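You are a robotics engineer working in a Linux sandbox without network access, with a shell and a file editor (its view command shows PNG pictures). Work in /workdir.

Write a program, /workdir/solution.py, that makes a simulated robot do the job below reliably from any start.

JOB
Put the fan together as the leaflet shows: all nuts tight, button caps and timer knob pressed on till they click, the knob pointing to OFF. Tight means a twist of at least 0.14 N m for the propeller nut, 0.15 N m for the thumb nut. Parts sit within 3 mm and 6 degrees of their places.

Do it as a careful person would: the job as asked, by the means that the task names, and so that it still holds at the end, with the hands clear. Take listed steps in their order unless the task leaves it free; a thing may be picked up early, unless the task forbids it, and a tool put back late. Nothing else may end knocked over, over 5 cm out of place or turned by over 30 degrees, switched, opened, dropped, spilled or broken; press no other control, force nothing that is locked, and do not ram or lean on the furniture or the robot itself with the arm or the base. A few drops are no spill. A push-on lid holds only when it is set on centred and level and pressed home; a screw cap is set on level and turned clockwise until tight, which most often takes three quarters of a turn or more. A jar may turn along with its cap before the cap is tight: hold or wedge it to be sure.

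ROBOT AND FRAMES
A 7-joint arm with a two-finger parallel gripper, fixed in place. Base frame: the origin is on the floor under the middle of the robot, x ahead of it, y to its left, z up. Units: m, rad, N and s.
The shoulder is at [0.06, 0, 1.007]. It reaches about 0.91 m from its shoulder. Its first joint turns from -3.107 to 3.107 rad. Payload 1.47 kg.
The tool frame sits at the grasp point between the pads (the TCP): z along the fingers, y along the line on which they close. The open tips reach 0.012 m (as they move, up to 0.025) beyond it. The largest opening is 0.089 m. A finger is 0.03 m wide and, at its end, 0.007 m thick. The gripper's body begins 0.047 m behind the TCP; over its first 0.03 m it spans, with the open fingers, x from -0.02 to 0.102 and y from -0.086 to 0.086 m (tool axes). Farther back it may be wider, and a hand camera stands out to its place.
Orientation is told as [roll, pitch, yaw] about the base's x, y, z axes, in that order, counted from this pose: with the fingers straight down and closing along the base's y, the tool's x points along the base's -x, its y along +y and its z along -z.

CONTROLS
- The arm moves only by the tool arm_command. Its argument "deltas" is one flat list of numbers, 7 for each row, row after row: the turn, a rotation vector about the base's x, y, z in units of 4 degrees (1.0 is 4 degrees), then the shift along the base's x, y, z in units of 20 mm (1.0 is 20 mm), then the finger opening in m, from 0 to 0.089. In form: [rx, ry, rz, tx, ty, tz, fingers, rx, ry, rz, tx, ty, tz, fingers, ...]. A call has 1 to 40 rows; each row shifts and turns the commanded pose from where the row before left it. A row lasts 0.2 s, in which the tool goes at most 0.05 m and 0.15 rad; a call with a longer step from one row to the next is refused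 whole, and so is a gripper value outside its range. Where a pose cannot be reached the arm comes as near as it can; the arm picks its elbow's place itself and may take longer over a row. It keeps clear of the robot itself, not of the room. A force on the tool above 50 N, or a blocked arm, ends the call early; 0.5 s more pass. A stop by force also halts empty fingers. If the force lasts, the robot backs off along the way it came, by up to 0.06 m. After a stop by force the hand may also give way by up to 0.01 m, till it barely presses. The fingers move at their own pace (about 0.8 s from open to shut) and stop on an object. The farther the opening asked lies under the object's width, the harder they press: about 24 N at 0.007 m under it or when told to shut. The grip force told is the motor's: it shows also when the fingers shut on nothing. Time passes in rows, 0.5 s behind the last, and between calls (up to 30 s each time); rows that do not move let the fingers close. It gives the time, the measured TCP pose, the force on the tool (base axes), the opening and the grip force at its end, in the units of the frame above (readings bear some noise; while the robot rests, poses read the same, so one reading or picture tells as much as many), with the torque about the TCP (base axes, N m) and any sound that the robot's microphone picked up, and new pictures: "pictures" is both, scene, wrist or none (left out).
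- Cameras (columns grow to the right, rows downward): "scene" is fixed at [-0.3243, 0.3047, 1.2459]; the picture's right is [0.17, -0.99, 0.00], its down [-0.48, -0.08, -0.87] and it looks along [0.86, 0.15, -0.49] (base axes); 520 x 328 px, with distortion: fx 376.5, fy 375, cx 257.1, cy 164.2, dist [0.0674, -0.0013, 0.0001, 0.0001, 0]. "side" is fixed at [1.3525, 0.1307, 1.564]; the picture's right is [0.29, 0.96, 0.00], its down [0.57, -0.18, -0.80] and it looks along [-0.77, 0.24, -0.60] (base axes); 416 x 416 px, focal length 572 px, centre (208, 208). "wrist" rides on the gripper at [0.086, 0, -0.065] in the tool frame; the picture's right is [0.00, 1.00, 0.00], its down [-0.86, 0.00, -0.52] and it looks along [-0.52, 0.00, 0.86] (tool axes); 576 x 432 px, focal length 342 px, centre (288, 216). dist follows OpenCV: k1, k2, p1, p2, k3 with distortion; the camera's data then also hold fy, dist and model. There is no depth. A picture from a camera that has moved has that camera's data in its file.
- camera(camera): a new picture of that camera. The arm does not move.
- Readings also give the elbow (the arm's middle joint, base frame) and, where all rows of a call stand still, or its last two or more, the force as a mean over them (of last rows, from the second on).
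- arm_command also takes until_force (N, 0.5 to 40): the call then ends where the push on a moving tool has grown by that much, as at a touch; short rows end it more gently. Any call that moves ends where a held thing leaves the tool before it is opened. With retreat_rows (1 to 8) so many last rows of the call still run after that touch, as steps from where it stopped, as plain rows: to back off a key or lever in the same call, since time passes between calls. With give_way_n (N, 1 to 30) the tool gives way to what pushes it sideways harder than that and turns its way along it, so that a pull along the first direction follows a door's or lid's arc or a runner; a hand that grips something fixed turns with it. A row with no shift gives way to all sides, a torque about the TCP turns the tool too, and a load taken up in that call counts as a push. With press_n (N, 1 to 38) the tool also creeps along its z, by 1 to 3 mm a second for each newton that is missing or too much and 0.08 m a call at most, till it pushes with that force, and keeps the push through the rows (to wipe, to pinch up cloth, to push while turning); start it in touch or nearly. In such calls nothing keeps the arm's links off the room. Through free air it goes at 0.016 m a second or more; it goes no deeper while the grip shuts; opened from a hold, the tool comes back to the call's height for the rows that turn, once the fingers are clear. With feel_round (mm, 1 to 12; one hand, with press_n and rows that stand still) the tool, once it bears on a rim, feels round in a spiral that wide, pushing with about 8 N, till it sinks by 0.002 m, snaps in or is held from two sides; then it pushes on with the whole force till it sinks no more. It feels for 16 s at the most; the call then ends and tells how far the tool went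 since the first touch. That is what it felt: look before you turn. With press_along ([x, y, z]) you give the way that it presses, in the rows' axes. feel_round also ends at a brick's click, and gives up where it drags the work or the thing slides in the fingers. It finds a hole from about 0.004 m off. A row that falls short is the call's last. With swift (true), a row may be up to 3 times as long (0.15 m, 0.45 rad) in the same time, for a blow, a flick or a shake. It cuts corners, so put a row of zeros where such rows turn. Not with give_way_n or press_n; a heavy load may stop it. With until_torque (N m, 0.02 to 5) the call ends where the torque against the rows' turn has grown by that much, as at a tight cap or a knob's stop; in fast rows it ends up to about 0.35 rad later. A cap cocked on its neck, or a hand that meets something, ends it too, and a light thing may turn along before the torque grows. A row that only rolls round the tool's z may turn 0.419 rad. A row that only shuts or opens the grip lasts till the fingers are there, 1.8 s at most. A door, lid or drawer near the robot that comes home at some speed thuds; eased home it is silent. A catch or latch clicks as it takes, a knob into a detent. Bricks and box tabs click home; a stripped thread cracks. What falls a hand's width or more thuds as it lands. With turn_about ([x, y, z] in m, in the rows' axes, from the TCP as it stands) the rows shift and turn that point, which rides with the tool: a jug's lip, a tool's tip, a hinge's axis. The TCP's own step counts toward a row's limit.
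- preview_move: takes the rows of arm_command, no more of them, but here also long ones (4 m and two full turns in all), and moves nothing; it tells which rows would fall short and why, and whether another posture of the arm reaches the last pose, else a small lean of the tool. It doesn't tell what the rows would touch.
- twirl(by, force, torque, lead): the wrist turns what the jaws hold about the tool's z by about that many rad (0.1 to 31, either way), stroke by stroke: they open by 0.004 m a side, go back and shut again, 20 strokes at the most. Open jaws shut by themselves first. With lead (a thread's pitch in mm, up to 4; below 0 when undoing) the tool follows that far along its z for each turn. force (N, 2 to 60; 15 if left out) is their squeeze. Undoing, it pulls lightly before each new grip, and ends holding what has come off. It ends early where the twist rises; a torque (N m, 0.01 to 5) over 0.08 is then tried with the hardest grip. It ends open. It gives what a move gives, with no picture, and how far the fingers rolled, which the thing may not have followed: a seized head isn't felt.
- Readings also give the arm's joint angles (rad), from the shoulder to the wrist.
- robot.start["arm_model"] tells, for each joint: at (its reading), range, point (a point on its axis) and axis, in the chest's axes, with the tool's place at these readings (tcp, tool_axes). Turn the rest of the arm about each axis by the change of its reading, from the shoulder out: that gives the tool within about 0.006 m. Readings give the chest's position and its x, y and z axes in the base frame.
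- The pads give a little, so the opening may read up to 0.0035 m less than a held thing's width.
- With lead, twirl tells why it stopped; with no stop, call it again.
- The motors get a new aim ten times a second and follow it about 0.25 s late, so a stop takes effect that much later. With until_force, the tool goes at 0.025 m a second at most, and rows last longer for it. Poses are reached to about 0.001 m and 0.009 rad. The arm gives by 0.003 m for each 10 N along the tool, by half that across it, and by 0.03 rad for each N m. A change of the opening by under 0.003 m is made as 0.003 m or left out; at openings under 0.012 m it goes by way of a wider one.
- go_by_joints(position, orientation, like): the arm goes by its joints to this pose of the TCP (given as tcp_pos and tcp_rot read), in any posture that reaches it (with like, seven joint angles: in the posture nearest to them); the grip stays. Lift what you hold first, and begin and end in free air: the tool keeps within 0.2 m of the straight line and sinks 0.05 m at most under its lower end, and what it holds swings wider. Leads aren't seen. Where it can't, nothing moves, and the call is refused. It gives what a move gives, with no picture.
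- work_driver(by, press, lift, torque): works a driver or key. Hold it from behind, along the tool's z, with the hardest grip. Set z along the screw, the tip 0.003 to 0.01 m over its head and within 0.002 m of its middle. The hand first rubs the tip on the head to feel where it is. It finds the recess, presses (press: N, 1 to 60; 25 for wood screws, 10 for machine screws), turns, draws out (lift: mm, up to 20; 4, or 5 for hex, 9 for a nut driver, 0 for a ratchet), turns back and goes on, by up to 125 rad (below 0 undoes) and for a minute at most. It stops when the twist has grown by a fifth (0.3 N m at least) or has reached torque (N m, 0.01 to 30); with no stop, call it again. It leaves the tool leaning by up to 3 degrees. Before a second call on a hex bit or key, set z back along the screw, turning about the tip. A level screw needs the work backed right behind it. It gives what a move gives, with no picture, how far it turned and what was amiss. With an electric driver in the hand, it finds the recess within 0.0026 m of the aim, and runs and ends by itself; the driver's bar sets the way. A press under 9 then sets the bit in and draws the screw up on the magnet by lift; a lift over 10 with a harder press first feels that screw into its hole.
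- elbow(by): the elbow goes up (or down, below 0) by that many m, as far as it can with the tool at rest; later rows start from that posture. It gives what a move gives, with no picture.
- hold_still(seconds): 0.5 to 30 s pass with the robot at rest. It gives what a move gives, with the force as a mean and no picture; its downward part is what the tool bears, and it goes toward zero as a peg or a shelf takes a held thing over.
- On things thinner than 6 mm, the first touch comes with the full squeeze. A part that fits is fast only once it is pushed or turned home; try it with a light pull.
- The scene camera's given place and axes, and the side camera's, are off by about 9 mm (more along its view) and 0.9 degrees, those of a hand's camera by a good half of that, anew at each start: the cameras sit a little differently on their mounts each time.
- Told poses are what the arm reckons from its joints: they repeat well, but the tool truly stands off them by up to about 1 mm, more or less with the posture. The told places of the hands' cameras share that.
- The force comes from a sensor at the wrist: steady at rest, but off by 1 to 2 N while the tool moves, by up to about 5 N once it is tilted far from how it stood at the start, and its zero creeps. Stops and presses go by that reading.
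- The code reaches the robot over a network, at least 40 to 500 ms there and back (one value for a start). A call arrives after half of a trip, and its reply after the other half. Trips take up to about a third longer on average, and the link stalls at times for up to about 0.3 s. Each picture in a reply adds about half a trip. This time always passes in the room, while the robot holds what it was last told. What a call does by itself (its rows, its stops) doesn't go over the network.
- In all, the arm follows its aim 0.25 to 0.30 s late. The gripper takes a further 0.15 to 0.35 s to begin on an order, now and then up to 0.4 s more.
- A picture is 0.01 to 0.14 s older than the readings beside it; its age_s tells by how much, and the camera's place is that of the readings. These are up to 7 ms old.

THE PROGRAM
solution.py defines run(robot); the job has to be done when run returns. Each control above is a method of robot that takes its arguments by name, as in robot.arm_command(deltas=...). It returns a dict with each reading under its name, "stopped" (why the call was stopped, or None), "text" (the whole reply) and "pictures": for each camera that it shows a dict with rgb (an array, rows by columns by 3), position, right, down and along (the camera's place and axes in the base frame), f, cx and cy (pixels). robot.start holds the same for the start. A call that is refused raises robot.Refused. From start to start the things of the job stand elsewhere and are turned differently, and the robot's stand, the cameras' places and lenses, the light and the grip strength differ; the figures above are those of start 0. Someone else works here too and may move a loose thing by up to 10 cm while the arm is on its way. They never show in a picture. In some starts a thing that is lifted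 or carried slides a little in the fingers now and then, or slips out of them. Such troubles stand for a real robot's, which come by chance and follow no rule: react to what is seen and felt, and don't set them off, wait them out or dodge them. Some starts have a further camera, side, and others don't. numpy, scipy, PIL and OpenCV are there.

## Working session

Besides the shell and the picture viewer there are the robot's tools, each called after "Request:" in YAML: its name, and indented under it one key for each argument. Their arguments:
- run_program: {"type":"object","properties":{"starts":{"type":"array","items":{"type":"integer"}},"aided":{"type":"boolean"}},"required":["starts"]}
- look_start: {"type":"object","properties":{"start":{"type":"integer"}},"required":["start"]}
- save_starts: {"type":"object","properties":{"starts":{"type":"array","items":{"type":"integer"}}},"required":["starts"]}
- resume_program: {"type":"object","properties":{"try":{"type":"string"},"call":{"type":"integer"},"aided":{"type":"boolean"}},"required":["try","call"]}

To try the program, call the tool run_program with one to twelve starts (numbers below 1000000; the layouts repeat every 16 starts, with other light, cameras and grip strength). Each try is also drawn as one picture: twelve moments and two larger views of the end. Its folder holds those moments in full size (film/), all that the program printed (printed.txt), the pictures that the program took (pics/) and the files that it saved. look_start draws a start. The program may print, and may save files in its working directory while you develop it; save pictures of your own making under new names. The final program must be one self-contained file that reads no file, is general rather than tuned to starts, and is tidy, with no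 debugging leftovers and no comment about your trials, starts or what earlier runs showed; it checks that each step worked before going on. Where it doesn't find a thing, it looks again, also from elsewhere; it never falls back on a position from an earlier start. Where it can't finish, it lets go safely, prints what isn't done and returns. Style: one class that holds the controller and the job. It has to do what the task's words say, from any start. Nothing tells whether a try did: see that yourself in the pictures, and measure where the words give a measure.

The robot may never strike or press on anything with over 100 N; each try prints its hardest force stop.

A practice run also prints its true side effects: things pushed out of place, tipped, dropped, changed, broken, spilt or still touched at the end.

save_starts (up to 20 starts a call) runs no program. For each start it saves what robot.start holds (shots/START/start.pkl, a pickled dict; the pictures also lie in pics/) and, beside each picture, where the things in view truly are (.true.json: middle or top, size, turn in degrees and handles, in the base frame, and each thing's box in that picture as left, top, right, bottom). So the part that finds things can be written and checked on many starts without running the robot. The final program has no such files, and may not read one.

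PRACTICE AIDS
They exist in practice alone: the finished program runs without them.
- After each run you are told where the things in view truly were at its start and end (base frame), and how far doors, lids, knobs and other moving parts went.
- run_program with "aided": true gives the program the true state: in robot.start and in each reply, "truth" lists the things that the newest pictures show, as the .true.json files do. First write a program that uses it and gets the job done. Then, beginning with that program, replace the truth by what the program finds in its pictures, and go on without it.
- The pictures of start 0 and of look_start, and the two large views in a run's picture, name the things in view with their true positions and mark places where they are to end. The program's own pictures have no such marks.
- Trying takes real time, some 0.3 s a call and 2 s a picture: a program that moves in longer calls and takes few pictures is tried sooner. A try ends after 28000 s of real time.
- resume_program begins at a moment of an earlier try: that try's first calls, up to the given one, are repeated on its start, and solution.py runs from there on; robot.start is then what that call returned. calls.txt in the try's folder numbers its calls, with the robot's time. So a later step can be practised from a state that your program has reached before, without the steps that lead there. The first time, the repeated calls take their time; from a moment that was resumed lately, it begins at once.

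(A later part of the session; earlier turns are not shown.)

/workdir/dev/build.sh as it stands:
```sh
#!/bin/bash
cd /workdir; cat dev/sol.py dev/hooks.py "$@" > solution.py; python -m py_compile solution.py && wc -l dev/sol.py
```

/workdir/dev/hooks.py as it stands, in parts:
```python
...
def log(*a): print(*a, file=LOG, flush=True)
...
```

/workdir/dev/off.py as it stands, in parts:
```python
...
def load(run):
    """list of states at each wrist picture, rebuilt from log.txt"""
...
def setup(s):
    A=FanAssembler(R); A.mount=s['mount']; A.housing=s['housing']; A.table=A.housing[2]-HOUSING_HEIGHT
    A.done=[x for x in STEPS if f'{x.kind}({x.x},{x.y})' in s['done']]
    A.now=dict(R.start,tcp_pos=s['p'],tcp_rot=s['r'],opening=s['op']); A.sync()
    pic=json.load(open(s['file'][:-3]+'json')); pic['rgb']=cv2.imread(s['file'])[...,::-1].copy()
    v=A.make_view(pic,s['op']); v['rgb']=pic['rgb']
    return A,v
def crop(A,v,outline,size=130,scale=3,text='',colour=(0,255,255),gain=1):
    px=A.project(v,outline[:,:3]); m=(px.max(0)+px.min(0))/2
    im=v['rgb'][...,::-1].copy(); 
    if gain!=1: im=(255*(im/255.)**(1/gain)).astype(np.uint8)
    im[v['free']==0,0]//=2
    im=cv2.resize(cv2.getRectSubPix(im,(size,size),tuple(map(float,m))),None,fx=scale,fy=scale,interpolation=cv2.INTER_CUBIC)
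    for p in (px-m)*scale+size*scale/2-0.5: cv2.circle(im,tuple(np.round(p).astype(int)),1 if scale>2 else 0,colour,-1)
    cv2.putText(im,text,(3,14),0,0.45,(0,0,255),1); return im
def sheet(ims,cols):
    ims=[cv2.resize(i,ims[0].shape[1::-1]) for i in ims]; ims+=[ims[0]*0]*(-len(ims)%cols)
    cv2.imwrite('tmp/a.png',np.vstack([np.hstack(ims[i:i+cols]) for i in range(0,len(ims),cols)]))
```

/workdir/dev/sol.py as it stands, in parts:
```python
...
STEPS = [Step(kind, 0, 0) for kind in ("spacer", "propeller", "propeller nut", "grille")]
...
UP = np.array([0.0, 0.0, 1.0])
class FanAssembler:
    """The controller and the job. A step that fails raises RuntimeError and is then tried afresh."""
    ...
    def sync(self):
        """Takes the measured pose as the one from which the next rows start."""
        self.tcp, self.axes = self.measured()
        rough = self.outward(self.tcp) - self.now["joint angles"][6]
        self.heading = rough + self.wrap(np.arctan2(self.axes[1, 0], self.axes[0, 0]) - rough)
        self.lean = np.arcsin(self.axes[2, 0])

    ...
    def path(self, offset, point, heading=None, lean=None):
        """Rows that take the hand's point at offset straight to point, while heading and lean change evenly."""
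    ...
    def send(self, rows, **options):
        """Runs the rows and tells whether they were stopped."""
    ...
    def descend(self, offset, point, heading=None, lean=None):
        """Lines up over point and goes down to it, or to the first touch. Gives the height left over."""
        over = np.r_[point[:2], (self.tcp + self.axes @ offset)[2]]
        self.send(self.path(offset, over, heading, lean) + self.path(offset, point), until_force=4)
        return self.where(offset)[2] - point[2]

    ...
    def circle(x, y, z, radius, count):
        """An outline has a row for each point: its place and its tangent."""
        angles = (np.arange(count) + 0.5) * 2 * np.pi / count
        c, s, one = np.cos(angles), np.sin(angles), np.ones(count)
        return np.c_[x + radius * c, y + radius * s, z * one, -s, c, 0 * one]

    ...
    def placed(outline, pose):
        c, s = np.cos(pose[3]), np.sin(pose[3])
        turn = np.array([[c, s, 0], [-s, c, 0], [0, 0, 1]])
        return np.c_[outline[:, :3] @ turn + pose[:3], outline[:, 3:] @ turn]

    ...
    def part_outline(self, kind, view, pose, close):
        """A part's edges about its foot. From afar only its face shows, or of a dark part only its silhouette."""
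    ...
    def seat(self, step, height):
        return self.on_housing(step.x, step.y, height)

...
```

View /workdir/runs/039_start105/film.png

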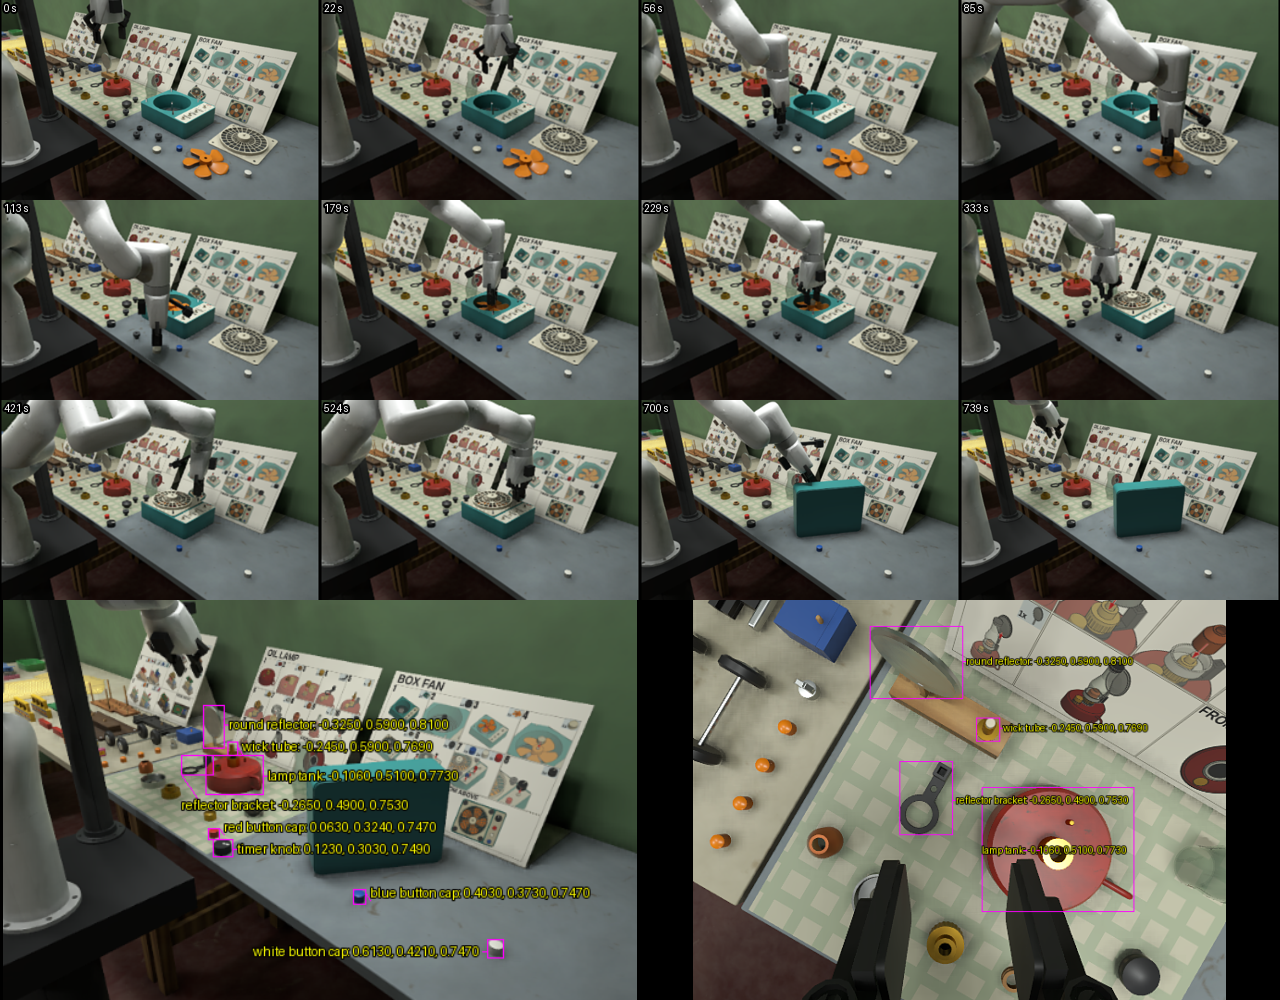

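```bash
cd /workdir && sed -n 440,500p runs/039_start105/log.txt | tr -d "'" | sed -E 's/\{position.*\}/GBJ/; s/ J \[.*\]//' | cut -c1-250
```

```text
<< twist  -0.03 
  #258 651.2 1  p [0.3071, 0.4435, 0.8477] r [0.0, 0.0, 0.03] F [-0.1, -0.1, 0.0] T 0.12 op 0.0232 25.7  
<< twist  0.12 
  #259 652.0 1  p [0.307, 0.4435, 0.8477] r [0.0, 0.0, -0.068] F [-0.1, -0.1, -0.2] T 0.19 op 0.0232 25.4  
<< twist  0.19 
  #260 652.8 1  p [0.307, 0.4435, 0.8477] r [0.0, 0.0, -0.167] F [-0.9, -0.4, 0.1] T 0.2 op 0.0232 25.7  
<< twist  0.1997 
  #261 653.6 1  p [0.307, 0.4435, 0.8477] r [0.0, 0.0, -0.269] F [0.1, 0.6, -0.2] T 0.21 op 0.0232 25.6  
<< twist  0.21 
<< tighten  True 
<< screw_down  None 
  #262 655.0 2  p [0.307, 0.4435, 0.8477] r [0.0, 0.0, -0.28] F [-0.3, 0.2, -0.3] T 0.0 op 0.0355 0.0  
>> inspect [thumb nut(0.071,-0.071)] t 655.0
  #263 656.0 2  p [0.3073, 0.4436, 0.9098] r [0.0, 0.0, -0.278] F [-0.3, -0.1, -0.4] T 0.0 op 0.0355 0.1  
  #264 659.8 16  p [0.2093, 0.4522, 0.9227] r [0.002, 0.545, -2.072] F [0.1, 0.0, -0.2] T 0.01 op 0.0355 0.1  
  #265 picture
<< track_housing  True [0.2361, 0.5147, 0.8057, -0.0022] mount   shares [0.9, 0.55, 0.24, 0.78, 0.78]
<< height_on_place  0.0056  shares [0.82, 0.82, 0.23, 0.23, 0.27]
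<< inspect  [0.0056, True] 
<< do_step  None 
>> do_step [thumb nut(-0.071,0.071)] t 659.8
<< plan_grasp  [2.1265, 0.1] 
  #266 663.1 10  p [0.0322, 0.4947, 0.9223] r [0.002, 0.098, -1.018] F [-0.3, -0.1, 0.0] T -0.01 op 0.0355 0.0  
  #267 picture
<< still_there [{kind: thumb nut, pose: [0.0323, 0.4946, 0.7402, -0.0], score: 2.8378}] True  shares [0.67, 0.25, 0.17, 0.22, 1.0]
<< plan_grasp  [2.1265, 0.1] 
  #268 669.2 4 {until_force: 4} p [0.033, 0.4935, 0.8127] r [0.0, 0.098, -1.018] F [-0.1, 0.2, 0.1] T 0.01 op 0.0355 0.0  
<< descend  0.0002 
  #269 picture
<< seen_close [{kind: thumb nut, pose: [0.0327, 0.4946, 0.7402, -0.0], score: 2.8378}] True  shares [0.25, 0.17, 0.22, 1.0, 0.83]
  #270 671.6 2 {until_force: 4} p [0.0336, 0.4942, 0.7767] r [-0.002, 0.106, -1.01] F [-0.2, 0.0, 0.0] T 0.01 op 0.0355 0.0  
<< descend  -0.0008 
  #271 673.8 2  p [0.0334, 0.494, 0.7778] r [-0.002, 0.106, -1.009] F [-0.2, 0.3, 0.2] T 0.0 op 0.024 27.1  
  #272 675.3 4  p [0.0333, 0.4938, 0.9223] r [-0.002, 0.106, -1.01] F [-0.1, -0.1, -0.2] T -0.01 op 0.024 27.7  
<< pick  None {kind: thumb nut, offset: [-0.0031, 0.0, -0.0374], lean: 0.1, turn: -2.1265}
  #273 678.8 14  p [0.1656, 0.5865, 0.9223] r [-0.002, 0.108, 0.653] F [-0.4, 0.0, -0.2] T 0.0 op 0.024 27.5  
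  #274 picture
<< measure_load  None {kind: thumb nut, offset: [-0.0033, 0.0006, -0.0374], lean: 0.1, turn: -2.1265} foot [0.1654, 0.5855, 0.8847] yaw 95.6  shares [0.81, 0.81, 0.2, 0.11, 0.25]
<< track_housing  True [0.236, 0.515, 0.8057, -0.0038] mount   shares [0.2, 0.11, 0.25, 0.64, 0.64]
  #275 682.0 3 {until_force: 4} p [0.1648, 0.5865, 0.8693] r [0.0, 0.096, 0.653] F [-0.2, 0.2, -0.2] T 0.01 op 0.024 27.5  
<< descend  -0.0 
  #276 683.6 2 {until_force: 4} p [0.1644, 0.5921, 0.8655] r [0.009, 0.089, 0.654] F [-2.3, 5.8, 5.0] T 0.04 op 0.024 24.8 STOP stopped in row 2: the force on the tool changed by as much a 
<< descend  0.0142 
  #277 686.6 12 {press_n: 8} p [0.1653, 0.5873, 0.82] r [0.002, 0.098, 0.651] F [-0.2, -0.1, 0.1] T 0.0 op 0.0237 25.8  
>> start_thread [thumb nut(-0.071,0.071)] t 686.6
  #278 693.0 37 {press_n: 4} p [0.1648, 0.5876, 0.778] r [-0.005, 0.101, -2.913] F [0.1, -0.2, 0.4] T 0.0 op 0.0237 25.9 STOP stopped in row 29: the arm was blocked (arm near the robots 
<< start_thread  None 
  #279 694.4 2  p [0.1647, 0.5877, 0.778] r [-0.005, 0.101, -2.913] F [-0.1, 0.0, -0.1] T 0.0 op 0.0355 0.0  
>> inspect [thumb nut(-0.071,0.071)] t 694.4
  #280 695.6 3  p [0.1645, 0.5874, 0.9113] r [-0.002, 0.101, -2.911] F [-0.3, -0.1, -0.6] T 0.0 op 0.0355 0.1  
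  #281 698.4 11  p [0.2458, 0.5318, 0.9237] r [0.005, 0.546, -1.742] F [-2.0, 2.4, 0.9] T 0.01 op 0.0355 0.0  
  #282 picture
<< track_housing  False [0.236, 0.515, 0.8057, -0.0038] mount   shares [0.25, 0.64, 0.64, 0.16, 0.17]
>> check_housing [] t 698.4
  #283 699.9 3  p [0.251, 0.477, 0.9236] r [-0.005, 0.545, -1.955] F [-1.1, 1.8, -0.5] T 0.02 op 0.0352 0.0  
  #284 picture
<< track_housing  False [0.236, 0.515, 0.8057, -0.0038] mount   shares [0.64, 0.16, 0.17, 0.22, 0.21]
>> find_housing [] t 699.9
  #285 picture
  #286 701.7 4  p [0.2242, 0.4776, 1.0167] r [0.0, 0.538, -1.899] F [-0.4, 0.3, -0.7] T -0.03 op 0.0355 0.1  
  #287 picture
```

```bash
cd /workdir && cat > tmp/only.py <<'E'
def _only(self):
    r=self.robot
    print(self.now['text'][:700])
    for c in ('scene','wrist'):
        o=r.camera(camera=c); cv2.imwrite(f'my_{c}.png',o['pictures'][c]['rgb'][...,::-1])
        print([(t['name'],t['centre'],t['yaw'],t['tilt']) for t in o.get('truth',[]) if 'housing' in t['name'] or 'thumb' in t['name']])
FanAssembler.assemble=_only
E
dev/build.sh tmp/only.py; sed -n 273,279p runs/039_start105/calls.txt
```

```text
1051 dev/sol.py
273 678.8 s arm_command
274 678.9 s camera
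275 682.0 s arm_command
276 683.6 s arm_command
277 686.6 s arm_command
278 693.0 s arm_command
279 694.4 s arm_command
```

Request:
resume_program:
  try: "039_start105"
  call: 276
  aided: true

```text
start 105: the program ran to its end; ended at 684 s after 2 calls; force stops 0; side effects: fan case tipped; fan nut0 is still touched; picture: runs/040_start105/film.png
truly, at the start (base frame, m): shaft spacer middle [0.218, 0.362, 0.745], turned -21.0 degrees; orange propeller middle [0.501, 0.382, 0.75], turned 0.0 degrees; front grille middle [0.523, 0.557, 0.757], turned 3.0 degrees; propeller nut middle [0.357, 0.316, 0.748], turned -84.0 degrees; thumb nut middle [0.032, 0.494, 0.751], turned -72.0 degrees; thumb nut middle [0.255, 0.317, 0.751], turned -15.0 degrees; thumb nut middle [0.098, 0.391, 0.751], turned -65.0 degrees; thumb nut middle [0.316, 0.363, 0.751], turned 173.0 degrees; red button cap middle [0.063, 0.324, 0.747], turned 130.0 degrees; white button cap middle [0.613, 0.421, 0.747], turned 59.0 degrees; blue button cap middle [0.403, 0.373, 0.747], turned 70.0 degrees; timer knob middle [0.123, 0.303, 0.749], turned -69.0 degrees; smoke cap middle [0.04, 0.44, 0.754], turned 0.0 degrees; filler cap middle [-0.005, 0.36, 0.748], turned 0.0 degrees; glass chimney middle [0.045, 0.58, 0.802], turned 0.0 degrees; cork seal middle [-0.075, 0.36, 0.744], turned 0.0 degrees
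truly, at the end (base frame, m): shaft spacer middle [0.278, 0.508, 0.829], turned 35.0 degrees; orange propeller middle [0.269, 0.521, 0.827], turned 35.0 degrees; front grille middle [0.249, 0.55, 0.83], turned 35.0 degrees; propeller nut middle [0.259, 0.535, 0.83], turned -145.0 degrees; thumb nut middle [0.165, 0.589, 0.838], turned 12.0 degrees; thumb nut middle [0.192, 0.507, 0.901], turned -145.0 degrees; thumb nut middle [0.308, 0.589, 0.901], turned 35.0 degrees; thumb nut middle [0.308, 0.589, 0.759], turned 36.0 degrees; red button cap middle [0.063, 0.324, 0.747], turned 130.0 degrees; white button cap middle [0.613, 0.421, 0.747], turned 59.0 degrees; blue button cap middle [0.403, 0.373, 0.747], turned 70.0 degrees; timer knob middle [0.123, 0.303, 0.749], turned -69.0 degrees; glass chimney middle [0.045, 0.58, 0.802], turned 0.0 degrees; fan housing middle [0.296, 0.531, 0.83], turned 35.0 degrees; smoke cap middle [0.04, 0.44, 0.754], turned 0.0 degrees; leaflet middle [0.335, 0.744, 0.873], turned 0.0 degrees
t: 683.6
tcp_pos: [0.1647, 0.5922, 0.8655]
tcp_rot: [0.009, 0.089, 0.654]
force: [-2.3, 5.8, 5.0]
ft_torque: [-0.48, -0.23, 0.04]
opening: 0.024
finger_force: 24.2
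joint angles: [1.365, 0.585, 0.012, 1.517, 0.066, 1.101, -2.452]
elbow: [0.1009, 0.201, 1.222]
joints allow a turn about the tool's z of: [4.712, -0.698]
chest position: [0.0, -0.0001, 1.0071]
chest axes: [[1.0, 0.0, -0.0001], [0.0, 1.0, -0.0001], [0.0001, 0.0001, 1.0]]
stopped in row 2: the force on the tool changed by as much as was asked; the commanded pose now lies on the row's line, as far along as the tool got
[('thumb nut', [0.163, 0.591, 0.841], 12.0, 11), ('thumb nut', [0.193, 0.53, 0.924], 128.0, 69), ('thumb nut', [0.332, 0.558, 0.926], 20.0, 69), ('thumb nut', [0.325, 0.608, 0.793], -62.0, 69), ('fan housing', [0.293, 0.538, 0.845], 11.0, 69)]
[('thumb nut', [0.166, 0.586, 0.832], 12.0, 10), ('thumb nut', [0.192, 0.51, 0.901], -138.0, 91), ('thumb nut', [0.307, 0.592, 0.901], 35.0, 91), ('thumb nut', [0.309, 0.589, 0.759], 45.0, 91), ('fan housing', [0.296, 0.533, 0.831], 35.0, 91)]
done 0 sim 0 real 7
```

```bash
cd /workdir && cat > tmp/only.py <<'E'
def _only(self):
    r=self.robot; self.grip=0.015
    def show(tag):
        o=r.camera(camera='wrist'); 
        print(tag,self.now['t'],self.now['tcp_pos'],self.now['force'],self.now['stopped'],[(t['name'][:5],t['centre'],t['yaw'],t['tilt']) for t in o.get('truth',[]) if 'housing' in t['name'] or ('thumb' in t['name'] and t['centre'][0]<0.2 and t['centre'][1]>0.55)])
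    show('start')
    for k in range(9):
        self.send(self.path(np.zeros(3),self.tcp-0.002*UP),until_force=4); show(k)
FanAssembler.assemble=_only
E
dev/build.sh tmp/only.py
```

```text
1051 dev/sol.py
```

Request:
resume_program:
  try: "039_start105"
  call: 275
  aided: true

```text
start 105: the program ran to its end; ended at 692 s after 19 calls; force stops 0; side effects: fan nut0 is still touched; picture: runs/041_start105/film.png
truly, at the start (base frame, m): shaft spacer middle [0.218, 0.362, 0.745], turned -21.0 degrees; orange propeller middle [0.501, 0.382, 0.75], turned 0.0 degrees; front grille middle [0.523, 0.557, 0.757], turned 3.0 degrees; propeller nut middle [0.357, 0.316, 0.748], turned -84.0 degrees; thumb nut middle [0.032, 0.494, 0.751], turned -72.0 degrees; thumb nut middle [0.255, 0.317, 0.751], turned -15.0 degrees; thumb nut middle [0.098, 0.391, 0.751], turned -65.0 degrees; thumb nut middle [0.316, 0.363, 0.751], turned 173.0 degrees; red button cap middle [0.063, 0.324, 0.747], turned 130.0 degrees; white button cap middle [0.613, 0.421, 0.747], turned 59.0 degrees; blue button cap middle [0.403, 0.373, 0.747], turned 70.0 degrees; timer knob middle [0.123, 0.303, 0.749], turned -69.0 degrees; smoke cap middle [0.04, 0.44, 0.754], turned 0.0 degrees; filler cap middle [-0.005, 0.36, 0.748], turned 0.0 degrees; glass chimney middle [0.045, 0.58, 0.802], turned 0.0 degrees; cork seal middle [-0.075, 0.36, 0.744], turned 0.0 degrees
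truly, at the end (base frame, m): shaft spacer middle [0.236, 0.515, 0.773], turned -16.0 degrees; orange propeller middle [0.235, 0.517, 0.788], turned 30.0 degrees; front grille middle [0.236, 0.515, 0.823], turned 0.0 degrees; propeller nut middle [0.236, 0.515, 0.806], turned 109.0 degrees; thumb nut middle [0.165, 0.586, 0.826], turned 16.0 degrees; thumb nut middle [0.165, 0.444, 0.821], turned 108.0 degrees; thumb nut middle [0.307, 0.444, 0.821], turned 8.0 degrees; thumb nut middle [0.307, 0.586, 0.821], turned -81.0 degrees; red button cap middle [0.063, 0.324, 0.747], turned 130.0 degrees; white button cap middle [0.613, 0.421, 0.747], turned 59.0 degrees; blue button cap middle [0.403, 0.373, 0.747], turned 70.0 degrees; timer knob middle [0.123, 0.303, 0.749], turned -69.0 degrees; glass chimney middle [0.045, 0.58, 0.802], turned 0.0 degrees; fan housing middle [0.263, 0.515, 0.781], turned 0.0 degrees; smoke cap middle [0.04, 0.44, 0.754], turned 0.0 degrees; leaflet middle [0.335, 0.744, 0.873], turned 0.0 degrees
start 682.0 [0.1651, 0.5867, 0.8694] [-0.2, 0.2, -0.2] None [('thumb', [0.165, 0.586, 0.843], 22.0, 1), ('fan h', [0.264, 0.514, 0.781], 0.0, 0)]
0 683.0 [0.1657, 0.5867, 0.8669] [0.0, -0.1, 0.1] None [('thumb', [0.165, 0.586, 0.84], 22.0, 1), ('fan h', [0.264, 0.514, 0.781], 0.0, 0)]
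1 684.0 [0.1657, 0.587, 0.8648] [-0.1, -0.2, 0.1] None [('thumb', [0.165, 0.586, 0.838], 22.0, 1), ('fan h', [0.264, 0.514, 0.781], 0.0, 0)]
2 684.9 [0.1655, 0.5868, 0.8638] [-0.2, 0.0, 0.2] None [('thumb', [0.165, 0.586, 0.837], 22.0, 1), ('fan h', [0.264, 0.514, 0.781], 0.0, 0)]
3 685.9 [0.1658, 0.587, 0.8616] [-0.1, -0.1, -0.3] None [('thumb', [0.165, 0.587, 0.835], 22.0, 1), ('fan h', [0.264, 0.514, 0.781], 0.0, 0)]
4 687.2 [0.1658, 0.5874, 0.8608] [-0.1, -0.3, 0.6] stopped in row 1: the force on the tool changed by as much as was asked; the commanded pose now lies on the row's line, as far along as the tool got [('thumb', [0.165, 0.587, 0.834], 22.0, 1), ('fan h', [0.264, 0.514, 0.781], 0.0, 0)]
5 688.2 [0.1655, 0.5869, 0.8598] [0.2, -0.7, 2.2] None [('thumb', [0.165, 0.586, 0.833], 22.0, 1), ('fan h', [0.264, 0.514, 0.781], 0.0, 0)]
6 689.1 [0.1656, 0.5866, 0.8562] [-0.1, -0.4, -0.2] None [('thumb', [0.165, 0.586, 0.83], 22.0, 1), ('fan h', [0.264, 0.514, 0.781], 0.0, 0)]
7 690.0 [0.1656, 0.5864, 0.854] [-0.2, 0.0, -0.4] None [('thumb', [0.165, 0.586, 0.827], 22.0, 1), ('fan h', [0.264, 0.514, 0.781], 0.0, 0)]
8 691.4 [0.1657, 0.5863, 0.8529] [0.5, -0.8, -0.3] stopped in row 1: the force on the tool changed by as much as was asked; the commanded pose now lies on the row's line, as far along as the tool got [('thumb', [0.165, 0.586, 0.826], 16.0, 0), ('fan h', [0.263, 0.515, 0.781], 0.0, 0)]
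done 0 sim 691.4 real 22
```

```bash
cd /workdir && cat > tmp/only.py <<'E'
def _only(self):
    r=self.robot; self.grip=0.015
    self.housing=np.array([0.236,0.515,0.8057,-0.0038]); off=np.array([-0.0033,0.0006,-0.0374]); step=STEPS[7]; h=self.heading
    def show(tag):
        o=r.camera(camera='wrist'); 
        T=[(t['name'][:5],t['centre'],t['tilt']) for t in o.get('truth',[]) if 'housing' in t['name'] or ('thumb' in t['name'] and t['centre'][0]<0.2 and t['centre'][1]>0.55)]
        print(tag,self.now['tcp_pos'],self.now['force'],T); return any(t[0]=='fan h' and t[2]>2 for t in T)
    rng=np.random.default_rng(0)
    for k in range(24):
        d=np.r_[rng.normal(0,0.0007,2),0]*(k>0)
        self.descend(off,self.seat(step,0.008)+d,h,0.1)
        if show((d*1000).round(1)[:2]): break
        self.sync(); self.send(self.path(off,self.seat(step,0.026),h,0.1)); self.sync()
FanAssembler.assemble=_only
E
dev/build.sh tmp/only.py
```

```text
1051 dev/sol.py
```

Request:
resume_program:
  try: "039_start105"
  call: 275
  aided: true

```text
start 105: the program ran to its end; ended at 743 s after 72 calls; force stops 0; side effects: fan nut0 is still touched; picture: runs/042_start105/film.png
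truly, at the start (base frame, m): shaft spacer middle [0.218, 0.362, 0.745], turned -21.0 degrees; orange propeller middle [0.501, 0.382, 0.75], turned 0.0 degrees; front grille middle [0.523, 0.557, 0.757], turned 3.0 degrees; propeller nut middle [0.357, 0.316, 0.748], turned -84.0 degrees; thumb nut middle [0.032, 0.494, 0.751], turned -72.0 degrees; thumb nut middle [0.255, 0.317, 0.751], turned -15.0 degrees; thumb nut middle [0.098, 0.391, 0.751], turned -65.0 degrees; thumb nut middle [0.316, 0.363, 0.751], turned 173.0 degrees; red button cap middle [0.063, 0.324, 0.747], turned 130.0 degrees; white button cap middle [0.613, 0.421, 0.747], turned 59.0 degrees; blue button cap middle [0.403, 0.373, 0.747], turned 70.0 degrees; timer knob middle [0.123, 0.303, 0.749], turned -69.0 degrees; smoke cap middle [0.04, 0.44, 0.754], turned 0.0 degrees; filler cap middle [-0.005, 0.36, 0.748], turned 0.0 degrees; glass chimney middle [0.045, 0.58, 0.802], turned 0.0 degrees; cork seal middle [-0.075, 0.36, 0.744], turned 0.0 degrees
truly, at the end (base frame, m): orange propeller middle [0.234, 0.515, 0.788], turned 31.0 degrees; front grille middle [0.234, 0.514, 0.823], turned 0.0 degrees; propeller nut middle [0.234, 0.514, 0.806], turned 109.0 degrees; thumb nut middle [0.164, 0.586, 0.843], turned 15.0 degrees; thumb nut middle [0.164, 0.442, 0.821], turned 109.0 degrees; thumb nut middle [0.306, 0.443, 0.821], turned 9.0 degrees; thumb nut middle [0.305, 0.585, 0.821], turned -81.0 degrees; red button cap middle [0.063, 0.324, 0.747], turned 130.0 degrees; white button cap middle [0.613, 0.421, 0.747], turned 59.0 degrees; blue button cap middle [0.403, 0.373, 0.747], turned 70.0 degrees; timer knob middle [0.123, 0.303, 0.749], turned -69.0 degrees; glass chimney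 middle [0.045, 0.58, 0.802], turned 0.0 degrees; fan housing middle [0.262, 0.514, 0.781], turned 0.0 degrees; smoke cap middle [0.04, 0.44, 0.754], turned 0.0 degrees; leaflet middle [0.335, 0.744, 0.873], turned 0.0 degrees; filler cap middle [-0.005, 0.36, 0.748], turned 0.0 degrees
fan h', [0.263, 0.514, 0.781], 0)]
[-0.4  0. ] [0.1654, 0.5878, 0.8602] [-0.2, -0.4, 0.7] [('thumb', [0.164, 0.587, 0.834], 3), ('fan h', [0.262, 0.514, 0.781], 0)]
[-1.6 -0.2] [0.1637, 0.5866, 0.8604] [0.1, -0.1, 0.5] [('thumb', [0.163, 0.586, 0.834], 3), ('fan h', [0.262, 0.514, 0.781], 0)]
[-0.9 -0.5] [0.1649, 0.5871, 0.8603] [0.0, -0.3, 0.5] [('thumb', [0.164, 0.586, 0.834], 3), ('fan h', [0.262, 0.514, 0.781], 0)]
[-0.4 -0.2] [0.1642, 0.5858, 0.859] [-0.3, -1.2, -0.3] [('thumb', [0.163, 0.585, 0.833], 3), ('fan h', [0.262, 0.514, 0.781], 0)]
[0.3 0.7] [0.1655, 0.5876, 0.8601] [0.0, -0.3, 0.6] [('thumb', [0.164, 0.586, 0.834], 3), ('fan h', [0.262, 0.514, 0.781], 0)]
[-0.1  1. ] [0.1654, 0.5881, 0.8604] [0.4, -0.1, 0.5] [('thumb', [0.164, 0.587, 0.834], 3), ('fan h', [0.262, 0.514, 0.781], 0)]
[-0.5  0.2] [0.1649, 0.5871, 0.8603] [0.2, -0.2, 0.6] [('thumb', [0.164, 0.586, 0.834], 3), ('fan h', [0.262, 0.514, 0.781], 0)]
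[0.6 0.1] [0.1668, 0.5876, 0.8601] [-0.2, -0.2, 0.8] [('thumb', [0.166, 0.587, 0.834], 4), ('fan h', [0.262, 0.514, 0.781], 0)]
[-0.5 -0.6] [0.1644, 0.586, 0.8589] [0.1, -0.8, -0.4] [('thumb', [0.163, 0.585, 0.833], 4), ('fan h', [0.262, 0.514, 0.781], 0)]
[-0.3  0.2] [0.1645, 0.5871, 0.8603] [-0.1, -0.4, 0.6] [('thumb', [0.163, 0.586, 0.834], 3), ('fan h', [0.262, 0.514, 0.781], 0)]
[-0.7 -0.1] [0.1646, 0.587, 0.8601] [0.1, -0.2, 0.7] [('thumb', [0.163, 0.586, 0.834], 4), ('fan h', [0.262, 0.514, 0.781], 0)]
[-0.1  0.4] [0.1647, 0.5873, 0.8599] [0.1, 0.0, 0.5] [('thumb', [0.164, 0.587, 0.834], 3), ('fan h', [0.262, 0.514, 0.781], 0)]
[0.2 0.2] [0.1652, 0.5868, 0.86] [0.0, -0.6, 0.6] [('thumb', [0.164, 0.586, 0.834], 4), ('fan h', [0.262, 0.514, 0.781], 0)]
[-0.5 -0.1] [0.1644, 0.5864, 0.8597] [0.0, -1.0, 0.1] [('thumb', [0.163, 0.586, 0.833], 4), ('fan h', [0.262, 0.514, 0.781], 0)]
[0.5 1. ] [0.1654, 0.5882, 0.8604] [0.1, -0.1, 0.7] [('thumb', [0.165, 0.587, 0.834], 4), ('fan h', [0.262, 0.514, 0.781], 0)]
[-0.9  1.1] [0.1638, 0.5879, 0.8603] [-0.1, -0.5, 0.6] [('thumb', [0.163, 0.587, 0.834], 4), ('fan h', [0.262, 0.514, 0.781], 0)]
[0.9 0.5] [0.1667, 0.5874, 0.8602] [-0.1, -0.2, 0.6] [('thumb', [0.166, 0.587, 0.834], 4), ('fan h', [0.262, 0.514, 0.781], 0)]
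[ 0.2 -0.2] [0.1648, 0.5865, 0.8595] [-0.3, -1.3, 0.2] [('thumb', [0.164, 0.585, 0.833], 4), ('fan h', [0.262, 0.514, 0.781], 0)]
[1.  1.4] [0.1664, 0.588, 0.86] [0.0, -0.3, 0.3] [('thumb', [0.165, 0.587, 0.834], 4), ('fan h', [0.262, 0.514, 0.781], 0)]
done 0 sim 743.4 real 138
```

```bash
cd /workdir && n=$(grep -n "do_step.*red cap" runs/039_start102/log.txt | head -1 | cut -d: -f1); tail -n +$n runs/039_start102/log.txt | tr -d "'" | sed -E 's/ J \[.*\]//' | cut -c1-220 | head -48; echo; grep -n "survey  None\|still_there.*thumb\|do_step\|heard\|<< pick\|check_housing" runs/039_start99/log.txt | tr -d "'" | cut -c1-520 | head -32
```

```text
>> do_step [red cap(0.116,0.002)] t 913.0
<< plan_grasp  [0.9286, 0.0] 
  #353 915.4 6  p [0.3207, 0.3475, 0.9147] r [-0.004, 0.0, -2.206] F [0.5, 0.2, -0.9] T -0.01 op 0.0305 0.0  
  #354 picture
<< still_there [{kind: red cap, pose: [0.3202, 0.3478, 0.7397, 0.0], score: 5.9167}] True  shares [0.41, 0.35, 1.0, 1.0, 1.0]
<< plan_grasp  [0.9286, 0.0] 
  #355 921.2 4 {until_force: 4} p [0.3201, 0.3478, 0.8042] r [0.005, -0.003, -2.215] F [0.6, 0.3, -0.6] T -0.01 op 0.0305 0.0  
<< descend  -0.0005 
  #356 picture
<< seen_close [{kind: red cap, pose: [0.3202, 0.3475, 0.7397, 0.0], score: 5.9167}] True  shares [0.35, 1.0, 1.0, 1.0, 0.92]
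  #357 923.7 2 {until_force: 4} p [0.3199, 0.3475, 0.7693] r [-0.002, 0.0, -2.215] F [0.7, 0.4, -0.5] T -0.01 op 0.0305 0.1  
<< descend  -0.0004 
  #358 925.5 2  p [0.3199, 0.3474, 0.7695] r [-0.002, 0.0, -2.215] F [0.8, 0.2, -0.3] T -0.01 op 0.0187 23.5  
  #359 927.0 4  p [0.3202, 0.347, 0.9146] r [-0.002, 0.0, -2.215] F [0.4, -0.1, -0.8] T -0.01 op 0.0187 23.7  
<< pick  None {kind: red cap, offset: [0.0003, -0.0, -0.0298], lean: 0.0, turn: -0.9286}
  #360 928.9 6  p [0.3487, 0.5642, 0.9139] r [-0.003, -0.003, -1.845] F [0.6, 0.3, -1.0] T -0.01 op 0.0187 23.1  
  #361 picture
<< measure_load  None {kind: red cap, offset: [-0.0022, 0.0004, -0.0298], lean: -0.0, turn: -0.9286} foot [0.3476, 0.5621, 0.8841] yaw 21.1  shares [0.62, 0.56, 0.3, 0.56, 0.46]
<< track_housing  True [0.2328, 0.5631, 0.8052, -0.0077] mount   shares [0.3, 0.56, 0.46, 0.81, 0.81]
  #362 932.3 3 {until_force: 4} p [0.3495, 0.5661, 0.8611] r [0.005, 0.002, -1.845] F [0.5, 0.4, -0.9] T -0.01 op 0.0187 23.0  
<< descend  0.0001 
  #363 934.3 2 {until_force: 4} p [0.3499, 0.5666, 0.8441] r [-0.007, 0.003, -1.845] F [0.1, -0.1, -0.3] T -0.01 op 0.0187 23.1 STOP stopped in row 2: the force on the tool changed by as much a 
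<< descend  0.0061 
  #364 937.4 12 {press_n: 8} p [0.3511, 0.5682, 0.8433] r [-0.005, 0.014, -1.845] F [0.3, 1.2, 7.4] T 0.0 op 0.0187 22.7  
  #365 943.6 12 {press_n: 10, feel_round: 4} p [0.3501, 0.5677, 0.8373] r [0.0, 0.002, -1.848] F [-0.2, -0.5, 0.9] T -0.01 op 0.0187 23.0
  #366 946.7 12 {press_n: 16} p [0.3503, 0.5674, 0.8365] r [0.002, 0.014, -1.847] F [-2.1, -4.0, 16.5] T -0.01 op 0.0187 22.9  
  #367 949.0 2  p [0.3501, 0.5674, 0.837] r [0.002, 0.014, -1.847] F [0.2, -0.1, -0.7] T -0.01 op 0.0305 0.2  
>> inspect [red cap(0.116,0.002)] t 949.0
  #368 950.9 2  p [0.3489, 0.5655, 0.895] r [0.0, -0.002, -1.846] F [0.2, 0.3, -0.7] T 0.0 op 0.0305 0.0  
  #369 953.6 6  p [0.2491, 0.567, 0.8977] r [0.0, 0.529, -2.042] F [0.1, 0.3, -0.9] T -0.01 op 0.0305 0.0  
  #370 954.7 2  p [0.251, 0.5701, 0.9133] r [0.0, 0.541, -2.042] F [0.1, 0.5, -0.9] T -0.03 op 0.0305 0.1  
  #371 picture
<< track_housing  True [0.233, 0.5629, 0.8052, -0.0064] mount   shares [0.46, 0.81, 0.81, 0.81, 0.81]
<< height_on_place  None  shares [0.81, 0.37, 0.33, 0.33, 0.23]
  #372 957.1 7  p [0.2697, 0.5045, 0.9124] r [0.002, 0.55, -1.344] F [-0.1, 0.0, -0.6] T -0.01 op 0.0305 0.0  
  #373 picture
<< track_housing  True [0.2328, 0.5631, 0.8052, -0.0074] mount   shares [0.33, 0.33, 0.23, 0.85, 0.85]
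<< height_on_place  None  shares [0.85, 0.29, 0.38, 0.38, 0.37]
  #374 960.5 12  p [0.2767, 0.633, 0.912] r [-0.005, 0.541, -2.747] F [0.4, 0.2, -1.0] T -0.01 op 0.0305 0.1  
  #375 picture
<< track_housing  True [0.2327, 0.563, 0.8052, -0.006] mount   shares [0.38, 0.38, 0.37, 0.83, 0.83]
<< height_on_place  None  shares [0.83, 0.34, 0.38, 0.26, 0.2]
<< inspect  [None, False] 
>> survey [] t 960.5
  #376 962.6 2  p [0.2771, 0.6326, 0.912] r [-0.005, 0.541, -2.745] F [0.5, 0.3, -0.9] T -0.01 op 0.0883 0.0  
  #377 965.8 12  p [0.5215, 0.4699, 0.9596] r [0.002, 0.548, -1.604] F [0.1, -0.2, -1.1] T 0.01 op 0.0883 0.1  
  #378 picture
  #379 968.2 5  p [0.419, 0.3324, 0.9595] r [0.002, 0.539, -1.641] F [0.4, 0.8, -0.8] T 0.01 op 0.0883 0.1  

31:<< survey  None [(grille, [0.5503, 0.6128], 1.0), (propeller, [0.6309, 0.4215], 1.9), (knob, [0.4963, 0.4151], 2.6), (white cap, [0.4653, 0.3451], 2.0), (spacer, [0.3548, 0.4305], 1.8), (thumb nut, [0.4055, 0.3886], 1.6), (propeller nut, [0.2472, 0.4304], 2.0), (red cap, [0.292, 0.3778], 2.0), (blue cap, [0.2522, 0.3817], 1.9), ("lamps smoke cap", [0.0908, 0.4901], 2.9), (thumb nut, [0.1104, 0.4271], 2.9), (thumb nut, [0.1771, 0.4106], 2.4), (thumb nut, [0.3084, 0.4353], 1.5), ("lamps filler cap", [0.0452, 0.409
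32:>> do_step [spacer(0,0)] t 46.3
46:<< pick  None {kind: spacer, offset: [-0.0001, -0.0, -0.0267], lean: 0.0, turn: -1.37}
65:<< do_step  None 
66:>> do_step [propeller(0,0)] t 85.2
81:<< pick  None {kind: propeller, offset: [-0.0047, 0.0, -0.039], lean: 0.1, turn: -0.6353}
99:<< do_step  None 
100:>> do_step [propeller nut(0,0)] t 117.4
115:<< pick  None {kind: propeller nut, offset: [0.0003, 0.0, -0.0284], lean: 0.0, turn: -1.1597}
176:<< do_step  None 
177:>> do_step [grille(0,0)] t 241.4
192:<< pick  None {kind: grille, offset: [-0.0143, -0.0, -0.0415], lean: 0.36, turn: -0.8986}
209:<< do_step  None 
210:>> do_step [thumb nut(-0.071,-0.071)] t 273.3
214:<< still_there [{kind: thumb nut, pose: [0.1771, 0.4107, 0.74, -0.0], score: 4.3047}] True  shares [0.31, 1.0, 0.9, 1.0, 0.46]
224:<< pick  None {kind: thumb nut, offset: [-0.0005, -0.0, -0.0358], lean: 0.0, turn: -1.2928}
289:<< do_step  None 
290:>> do_step [thumb nut(0.071,0.071)] t 409.4
294:<< still_there [{kind: thumb nut, pose: [0.1104, 0.4271, 0.74, 0.0], score: 4.8072}] True  shares [0.35, 0.62, 0.29, 1.0, 0.25]
304:<< pick  None {kind: thumb nut, offset: [-0.0, 0.0, -0.0355], lean: 0.0, turn: -1.453}
366:<< do_step  None 
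367:>> do_step [thumb nut(0.071,-0.071)] t 536.0
371:<< still_there [{kind: thumb nut, pose: [0.3086, 0.4353, 0.74, 0.0], score: 3.9849}] True  shares [0.47, 0.54, 0.89, 1.0, 1.0]
381:<< pick  None {kind: thumb nut, offset: [-0.0002, 0.0, -0.0358], lean: 0.0, turn: -1.3516}
437:<< do_step  None 
438:>> do_step [thumb nut(-0.071,0.071)] t 655.5
442:<< still_there [{kind: thumb nut, pose: [0.4058, 0.3879, 0.74, -0.0], score: 3.3657}] True  shares [0.36, 0.38, 0.56, 0.81, 1.0]
452:<< still_there [{kind: thumb nut, pose: [0.4058, 0.3879, 0.74, -0.0], score: 3.3657}] False  shares [1.0, 0.56, 0.98, 1.0, 0.69]
465:<< survey  None [(white cap, [0.4649, 0.345], 3.0), (knob, [0.4958, 0.415], 2.7), (blue cap, [0.2526, 0.3816], 2.0), (red cap, [0.292, 0.3777], 1.9), ("lamps smoke cap", [0.0901, 0.4902], 2.9), ("lamps filler cap", [0.0445, 0.4092], 1.7), ("lamps filler cap", [-0.1227, 0.4132], 0.7), ("lamps chimney", [0.0953, 0.6302], 1.0), ("lamps filler cap", [-0.1057, 0.5549], 0.8)]
478:<< survey  None [(knob, [0.4963, 0.4151], 1.7), (white cap, [0.4652, 0.345], 2.0), (red cap, [0.2922, 0.378], 3.0), (blue cap, [0.2528, 0.3819], 2.9), ("lamps smoke cap", [0.0901, 0.4903], 1.9), ("lamps filler cap", [0.0445, 0.4092], 1.8), ("lamps smoke cap", [-0.0173, 0.4163], 0.7), ("lamps smoke cap", [0.0961, 0.6199], 0.7), ("lamps chimney", [0.0952, 0.6317], 1.0), ("lamps filler cap", [-0.1047, 0.555], 0.7)]
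491:<< survey  None [(knob, [0.4964, 0.4149], 2.6), (white cap, [0.4655, 0.3448], 2.0), (blue cap, [0.2525, 0.3818], 2.0), (red cap, [0.2922, 0.3778], 2.0), ("lamps smoke cap", [0.0901, 0.4902], 2.8), ("lamps filler cap", [0.0455, 0.4092], 2.5), ("lamps filler cap", [-0.1227, 0.4132], 0.7), ("lamps filler cap", [-0.1156, 0.5885], 0.7), ("lamps chimney", [0.0953, 0.6309], 1.0), ("lamps filler cap", [-0.1148, 0.555], 0.8)]
519:<< survey  None [(white cap, [0.465, 0.3448], 3.0), (knob, [0.4959, 0.4148], 2.8), (blue cap, [0.2526, 0.3816], 2.0), (red cap, [0.2921, 0.3777], 2.0), ("lamps smoke cap", [0.0901, 0.4898], 2.9), ("lamps filler cap", [0.0445, 0.4087], 1.7), ("lamps filler cap", [-0.1237, 0.4077], 0.7), ("lamps chimney", [0.0942, 0.6297], 0.9), ("lamps filler cap", [-0.1149, 0.5545], 0.8)]
```

```bash
cd /workdir && sed -n 438,454p runs/039_start99/log.txt | tr -d "'" | sed -E 's/ J \[.*\]//' | cut -c1-200; python - <<'E'
exec(open('dev/off.py').read())
S=load('039_start102'); ims=[]
for n in (356,361,371,373,375):
    A,v=setup(S[n]); st=STEPS[10]
    pose=np.r_[A.seat(st,0.005),0]
    if n==356: pose=np.array([0.3202, 0.3475, 0.7397, 0.0])
    if n==361: pose=np.array([0.3476, 0.5621, 0.8841,0])
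    ims.append(crop(A,v,A.placed(A.part_outline('red cap',v,pose,True),pose),110,3,str(n)))
S=load('039_start99'); K=sorted(S)
L=open('runs/039_start99/log.txt').read().split('\n')[437:470]
ns=[int(l.split()[0][1:]) for l in L if 'picture' in l][:5]
for n in ns:
    A,v=setup(S[n]); pose=np.array([0.42,0.41,0.74,0])
    ims.append(crop(A,v,A.placed(A.circle(0,0,0,0.04,8),pose),200,2,str(n)))
sheet(ims,5)
E
```

```text
>> do_step [thumb nut(-0.071,0.071)] t 655.5
<< plan_grasp  [0.8431, 0.0] 
  #254 658.1 6  p [0.4059, 0.3872, 0.9213] r [-0.001, -0.005, -2.3] F [0.6, 0.4, 0.0] T 0.0 op 0.0355 0.1  
  #255 picture
<< still_there [{kind: thumb nut, pose: [0.4058, 0.3879, 0.74, -0.0], score: 3.3657}] True  shares [0.36, 0.38, 0.56, 0.81, 1.0]
<< plan_grasp  [0.8424, 0.0] 
  #256 664.2 4 {until_force: 4} p [0.4059, 0.3887, 0.8102] r [0.002, 0.004, -2.3] F [0.5, 0.2, 0.2] T 0.0 op 0.0355 0.0  
<< descend  -0.0007 
  #257 picture
<< seen_close [{kind: thumb nut, pose: [0.4058, 0.3879, 0.74, -0.0], score: 3.3657}] False  shares [0.38, 0.56, 0.81, 1.0, 0.26]
<< plan_grasp  [0.8424, 0.0] 
  #258 666.1 3  p [0.4054, 0.3885, 0.9099] r [0.002, 0.005, -2.3] F [0.6, 0.1, -0.2] T 0.0 op 0.0355 0.2  
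  #259 667.2 2  p [0.4054, 0.3879, 0.9211] r [0.002, -0.002, -2.3] F [0.2, 0.5, -0.3] T 0.0 op 0.0355 0.0  
  #260 picture
<< still_there [{kind: thumb nut, pose: [0.4058, 0.3879, 0.74, -0.0], score: 3.3657}] False  shares [1.0, 0.56, 0.98, 1.0, 0.69]
>> survey [] t 667.2
  #261 669.8 2  p [0.4054, 0.3879, 0.9209] r [0.002, -0.002, -2.3] F [0.1, 0.3, -0.1] T 0.0 op 0.0888 0.1  
```

View /workdir/tmp/a.png

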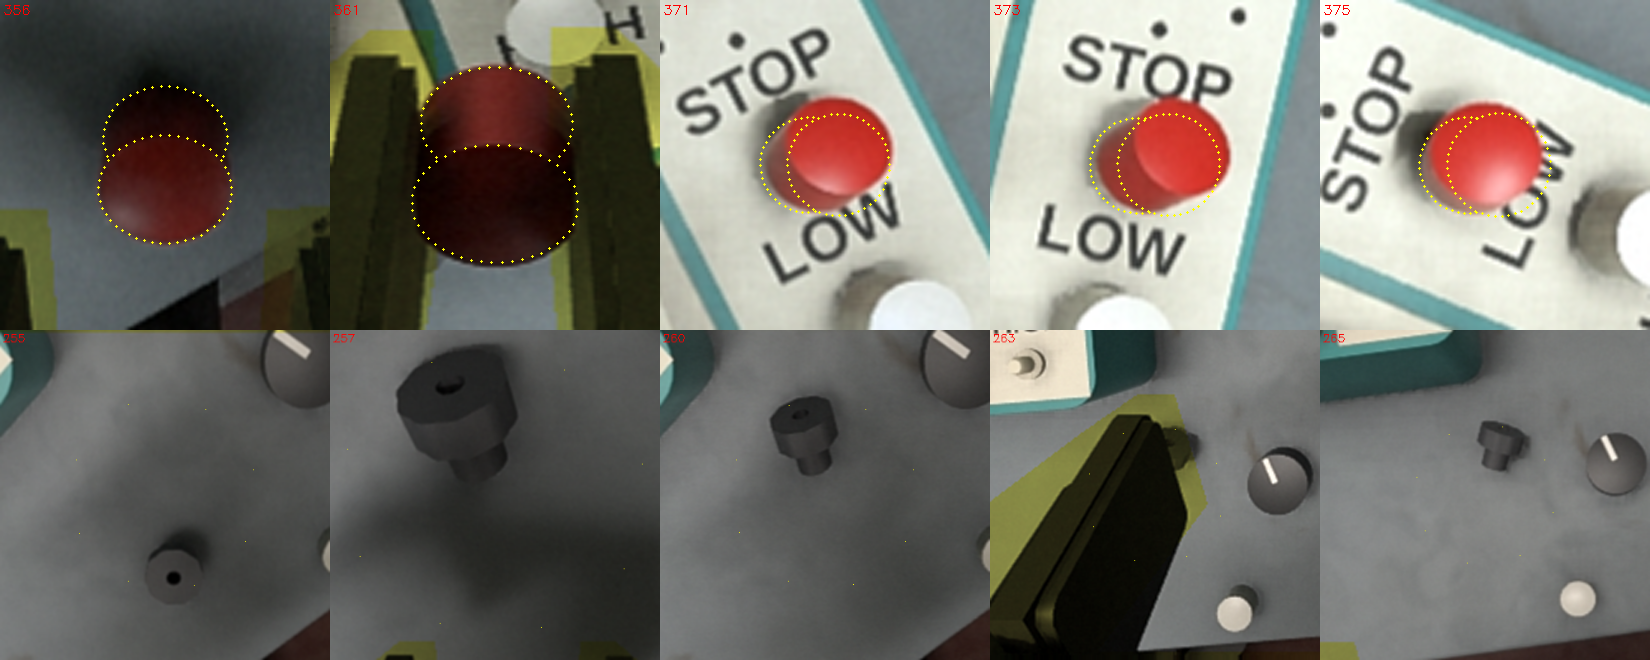

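```bash
cd /workdir && ls -d runs/033*; cat runs/033*/printed.txt | cut -c1-150 | head -70; tail -40 runs/033_start27/solution.py | cut -c1-200
```

```text
runs/033_start16
runs/033_start18
runs/033_start19
runs/033_start21
runs/033_start22
runs/033_start27
spacer tilt 7 off [52, -2, 22]; propeller nut tilt 180 off [85, -10, 8]; thumb nut tilt 0 off [66, -2, 11]; thumb nut tilt 0 off [29, -77, 11]; thumb 
done 0 sim 566.5 real 643
spacer tilt 0 off [0, 0, 5]; propeller nut tilt 180 off [15, 1, 8]; thumb nut tilt 0 off [-9, 0, 11]; thumb nut tilt 0 off [9, -82, 11]; thumb nut til
done 0 sim 281.1 real 334
spacer tilt 0 off [8, -1, 5]; propeller nut tilt 0 off [-106, 80, 8]; thumb nut tilt 0 off [-69, 22, 11]; thumb nut tilt 90 off [-48, 36, 12]; thumb n
done 0 sim 317.7 real 350
spacer tilt 0 off [16, 2, 5]; propeller nut tilt 0 off [37, 3, 8]; thumb nut tilt 0 off [21, 1, 11]; thumb nut tilt 0 off [-106, 12, 11]; thumb nut ti
done 0 sim 317.6 real 362
spacer tilt 0 off [-6, 2, 6]; propeller nut tilt 0 off [-8, 0, 9]; thumb nut tilt 0 off [8, 0, 12]; thumb nut tilt 180 off [42, -1, 12]; thumb nut til
done 0 sim 338.5 real 364
spacer tilt 0 off [-75, -1, 6]; propeller nut tilt 0 off [90, -5, 9]; thumb nut tilt 67 off [43, 29, 11]; thumb nut tilt 0 off [96, -3, 12]; thumb nut
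done 0 sim 328.6 real 404
def run(robot):
    t0 = time.time(); A = FanAssembler(Spy(robot))
    try: A.assemble()
    except Exception: log(traceback.format_exc()); print(traceback.format_exc()[-400:])
    print('done', len(A.done), 'sim', A.robot.t, 'real', round(time.time() - t0))

def _fit2(self, *a, **k):
    r = _fit(self, *a, **k); self.shares = getattr(self, 'shares', [])[-7:] + [round(float(r[1]), 2)]; return r
FanAssembler.fit = _fit2
def _only(self):
    self.calibrate(self.find_housing()); self.survey()
    h,v={0:(0.145,0.23),2:(0.145,0.08),3:(0.10,0.23),5:(0.10,0.08),6:(0.10,0.02),7:(0.04,0.23)}[SEED]
    log('CONFIG',h,v)
    for step in [STEPS[i] for i in (0,2,4,5,6,7,8,9,10,11)]:
        try: self.pick(step)
        except RuntimeError: continue
        L=self.load; p=L['source']['pose'][:3]; d=np.array([1.,0,0])*(1 if p[0]<self.housing[0] else -1)
        self.send(self.path(L['offset'],p+h*UP-d*v*0.75)+self.pause())
        rows=[]
        for k in range(5):
            if k==1: self.grip=FITTINGS[step.kind].width+FINGER_ROOM
            r=self.path(L['offset'],p+h*UP-d*v*0.75+d*v*0.2*(k+1)); rows+=r
        self.send(rows+self.pause(4)); self.load=None
        T0=[t for t in self.robot.truth if NAME.get(t['name'],t['name'])==step.kind]
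        self.sync(); self.look_at(p,self.outward(p),CAMERA_TILT,0.3)
        T=[t for t in self.robot.truth if NAME.get(t['name'],t['name'])==step.kind]
        if T:
            t=min(T,key=lambda t:np.linalg.norm(np.subtract(t['centre'][:2],p[:2]))); print(step.kind,'tilt',t['tilt'],'off',((np.array(t['centre'])-p)*1000).round().astype(int).tolist(),end='; ')
        else: print(step.kind,'gone',end='; ')
        self.things=[x for x in self.things]
    print('CONFIG',h,v)
    self.survey(); self.rise()
_run=run
def run(robot):
    global SEED
    import os; SEED=int(os.environ.get('X',0))
    tr=[t for t in robot.start['truth'] if t['name']=='orange propeller'][0]['centre']
    SEED={645:0,542:2,572:6,660:5}.get(round(tr[0]*1000),3 if tr[0]<0.66 else 7)
    _run(robot)
FanAssembler.assemble = _only
```

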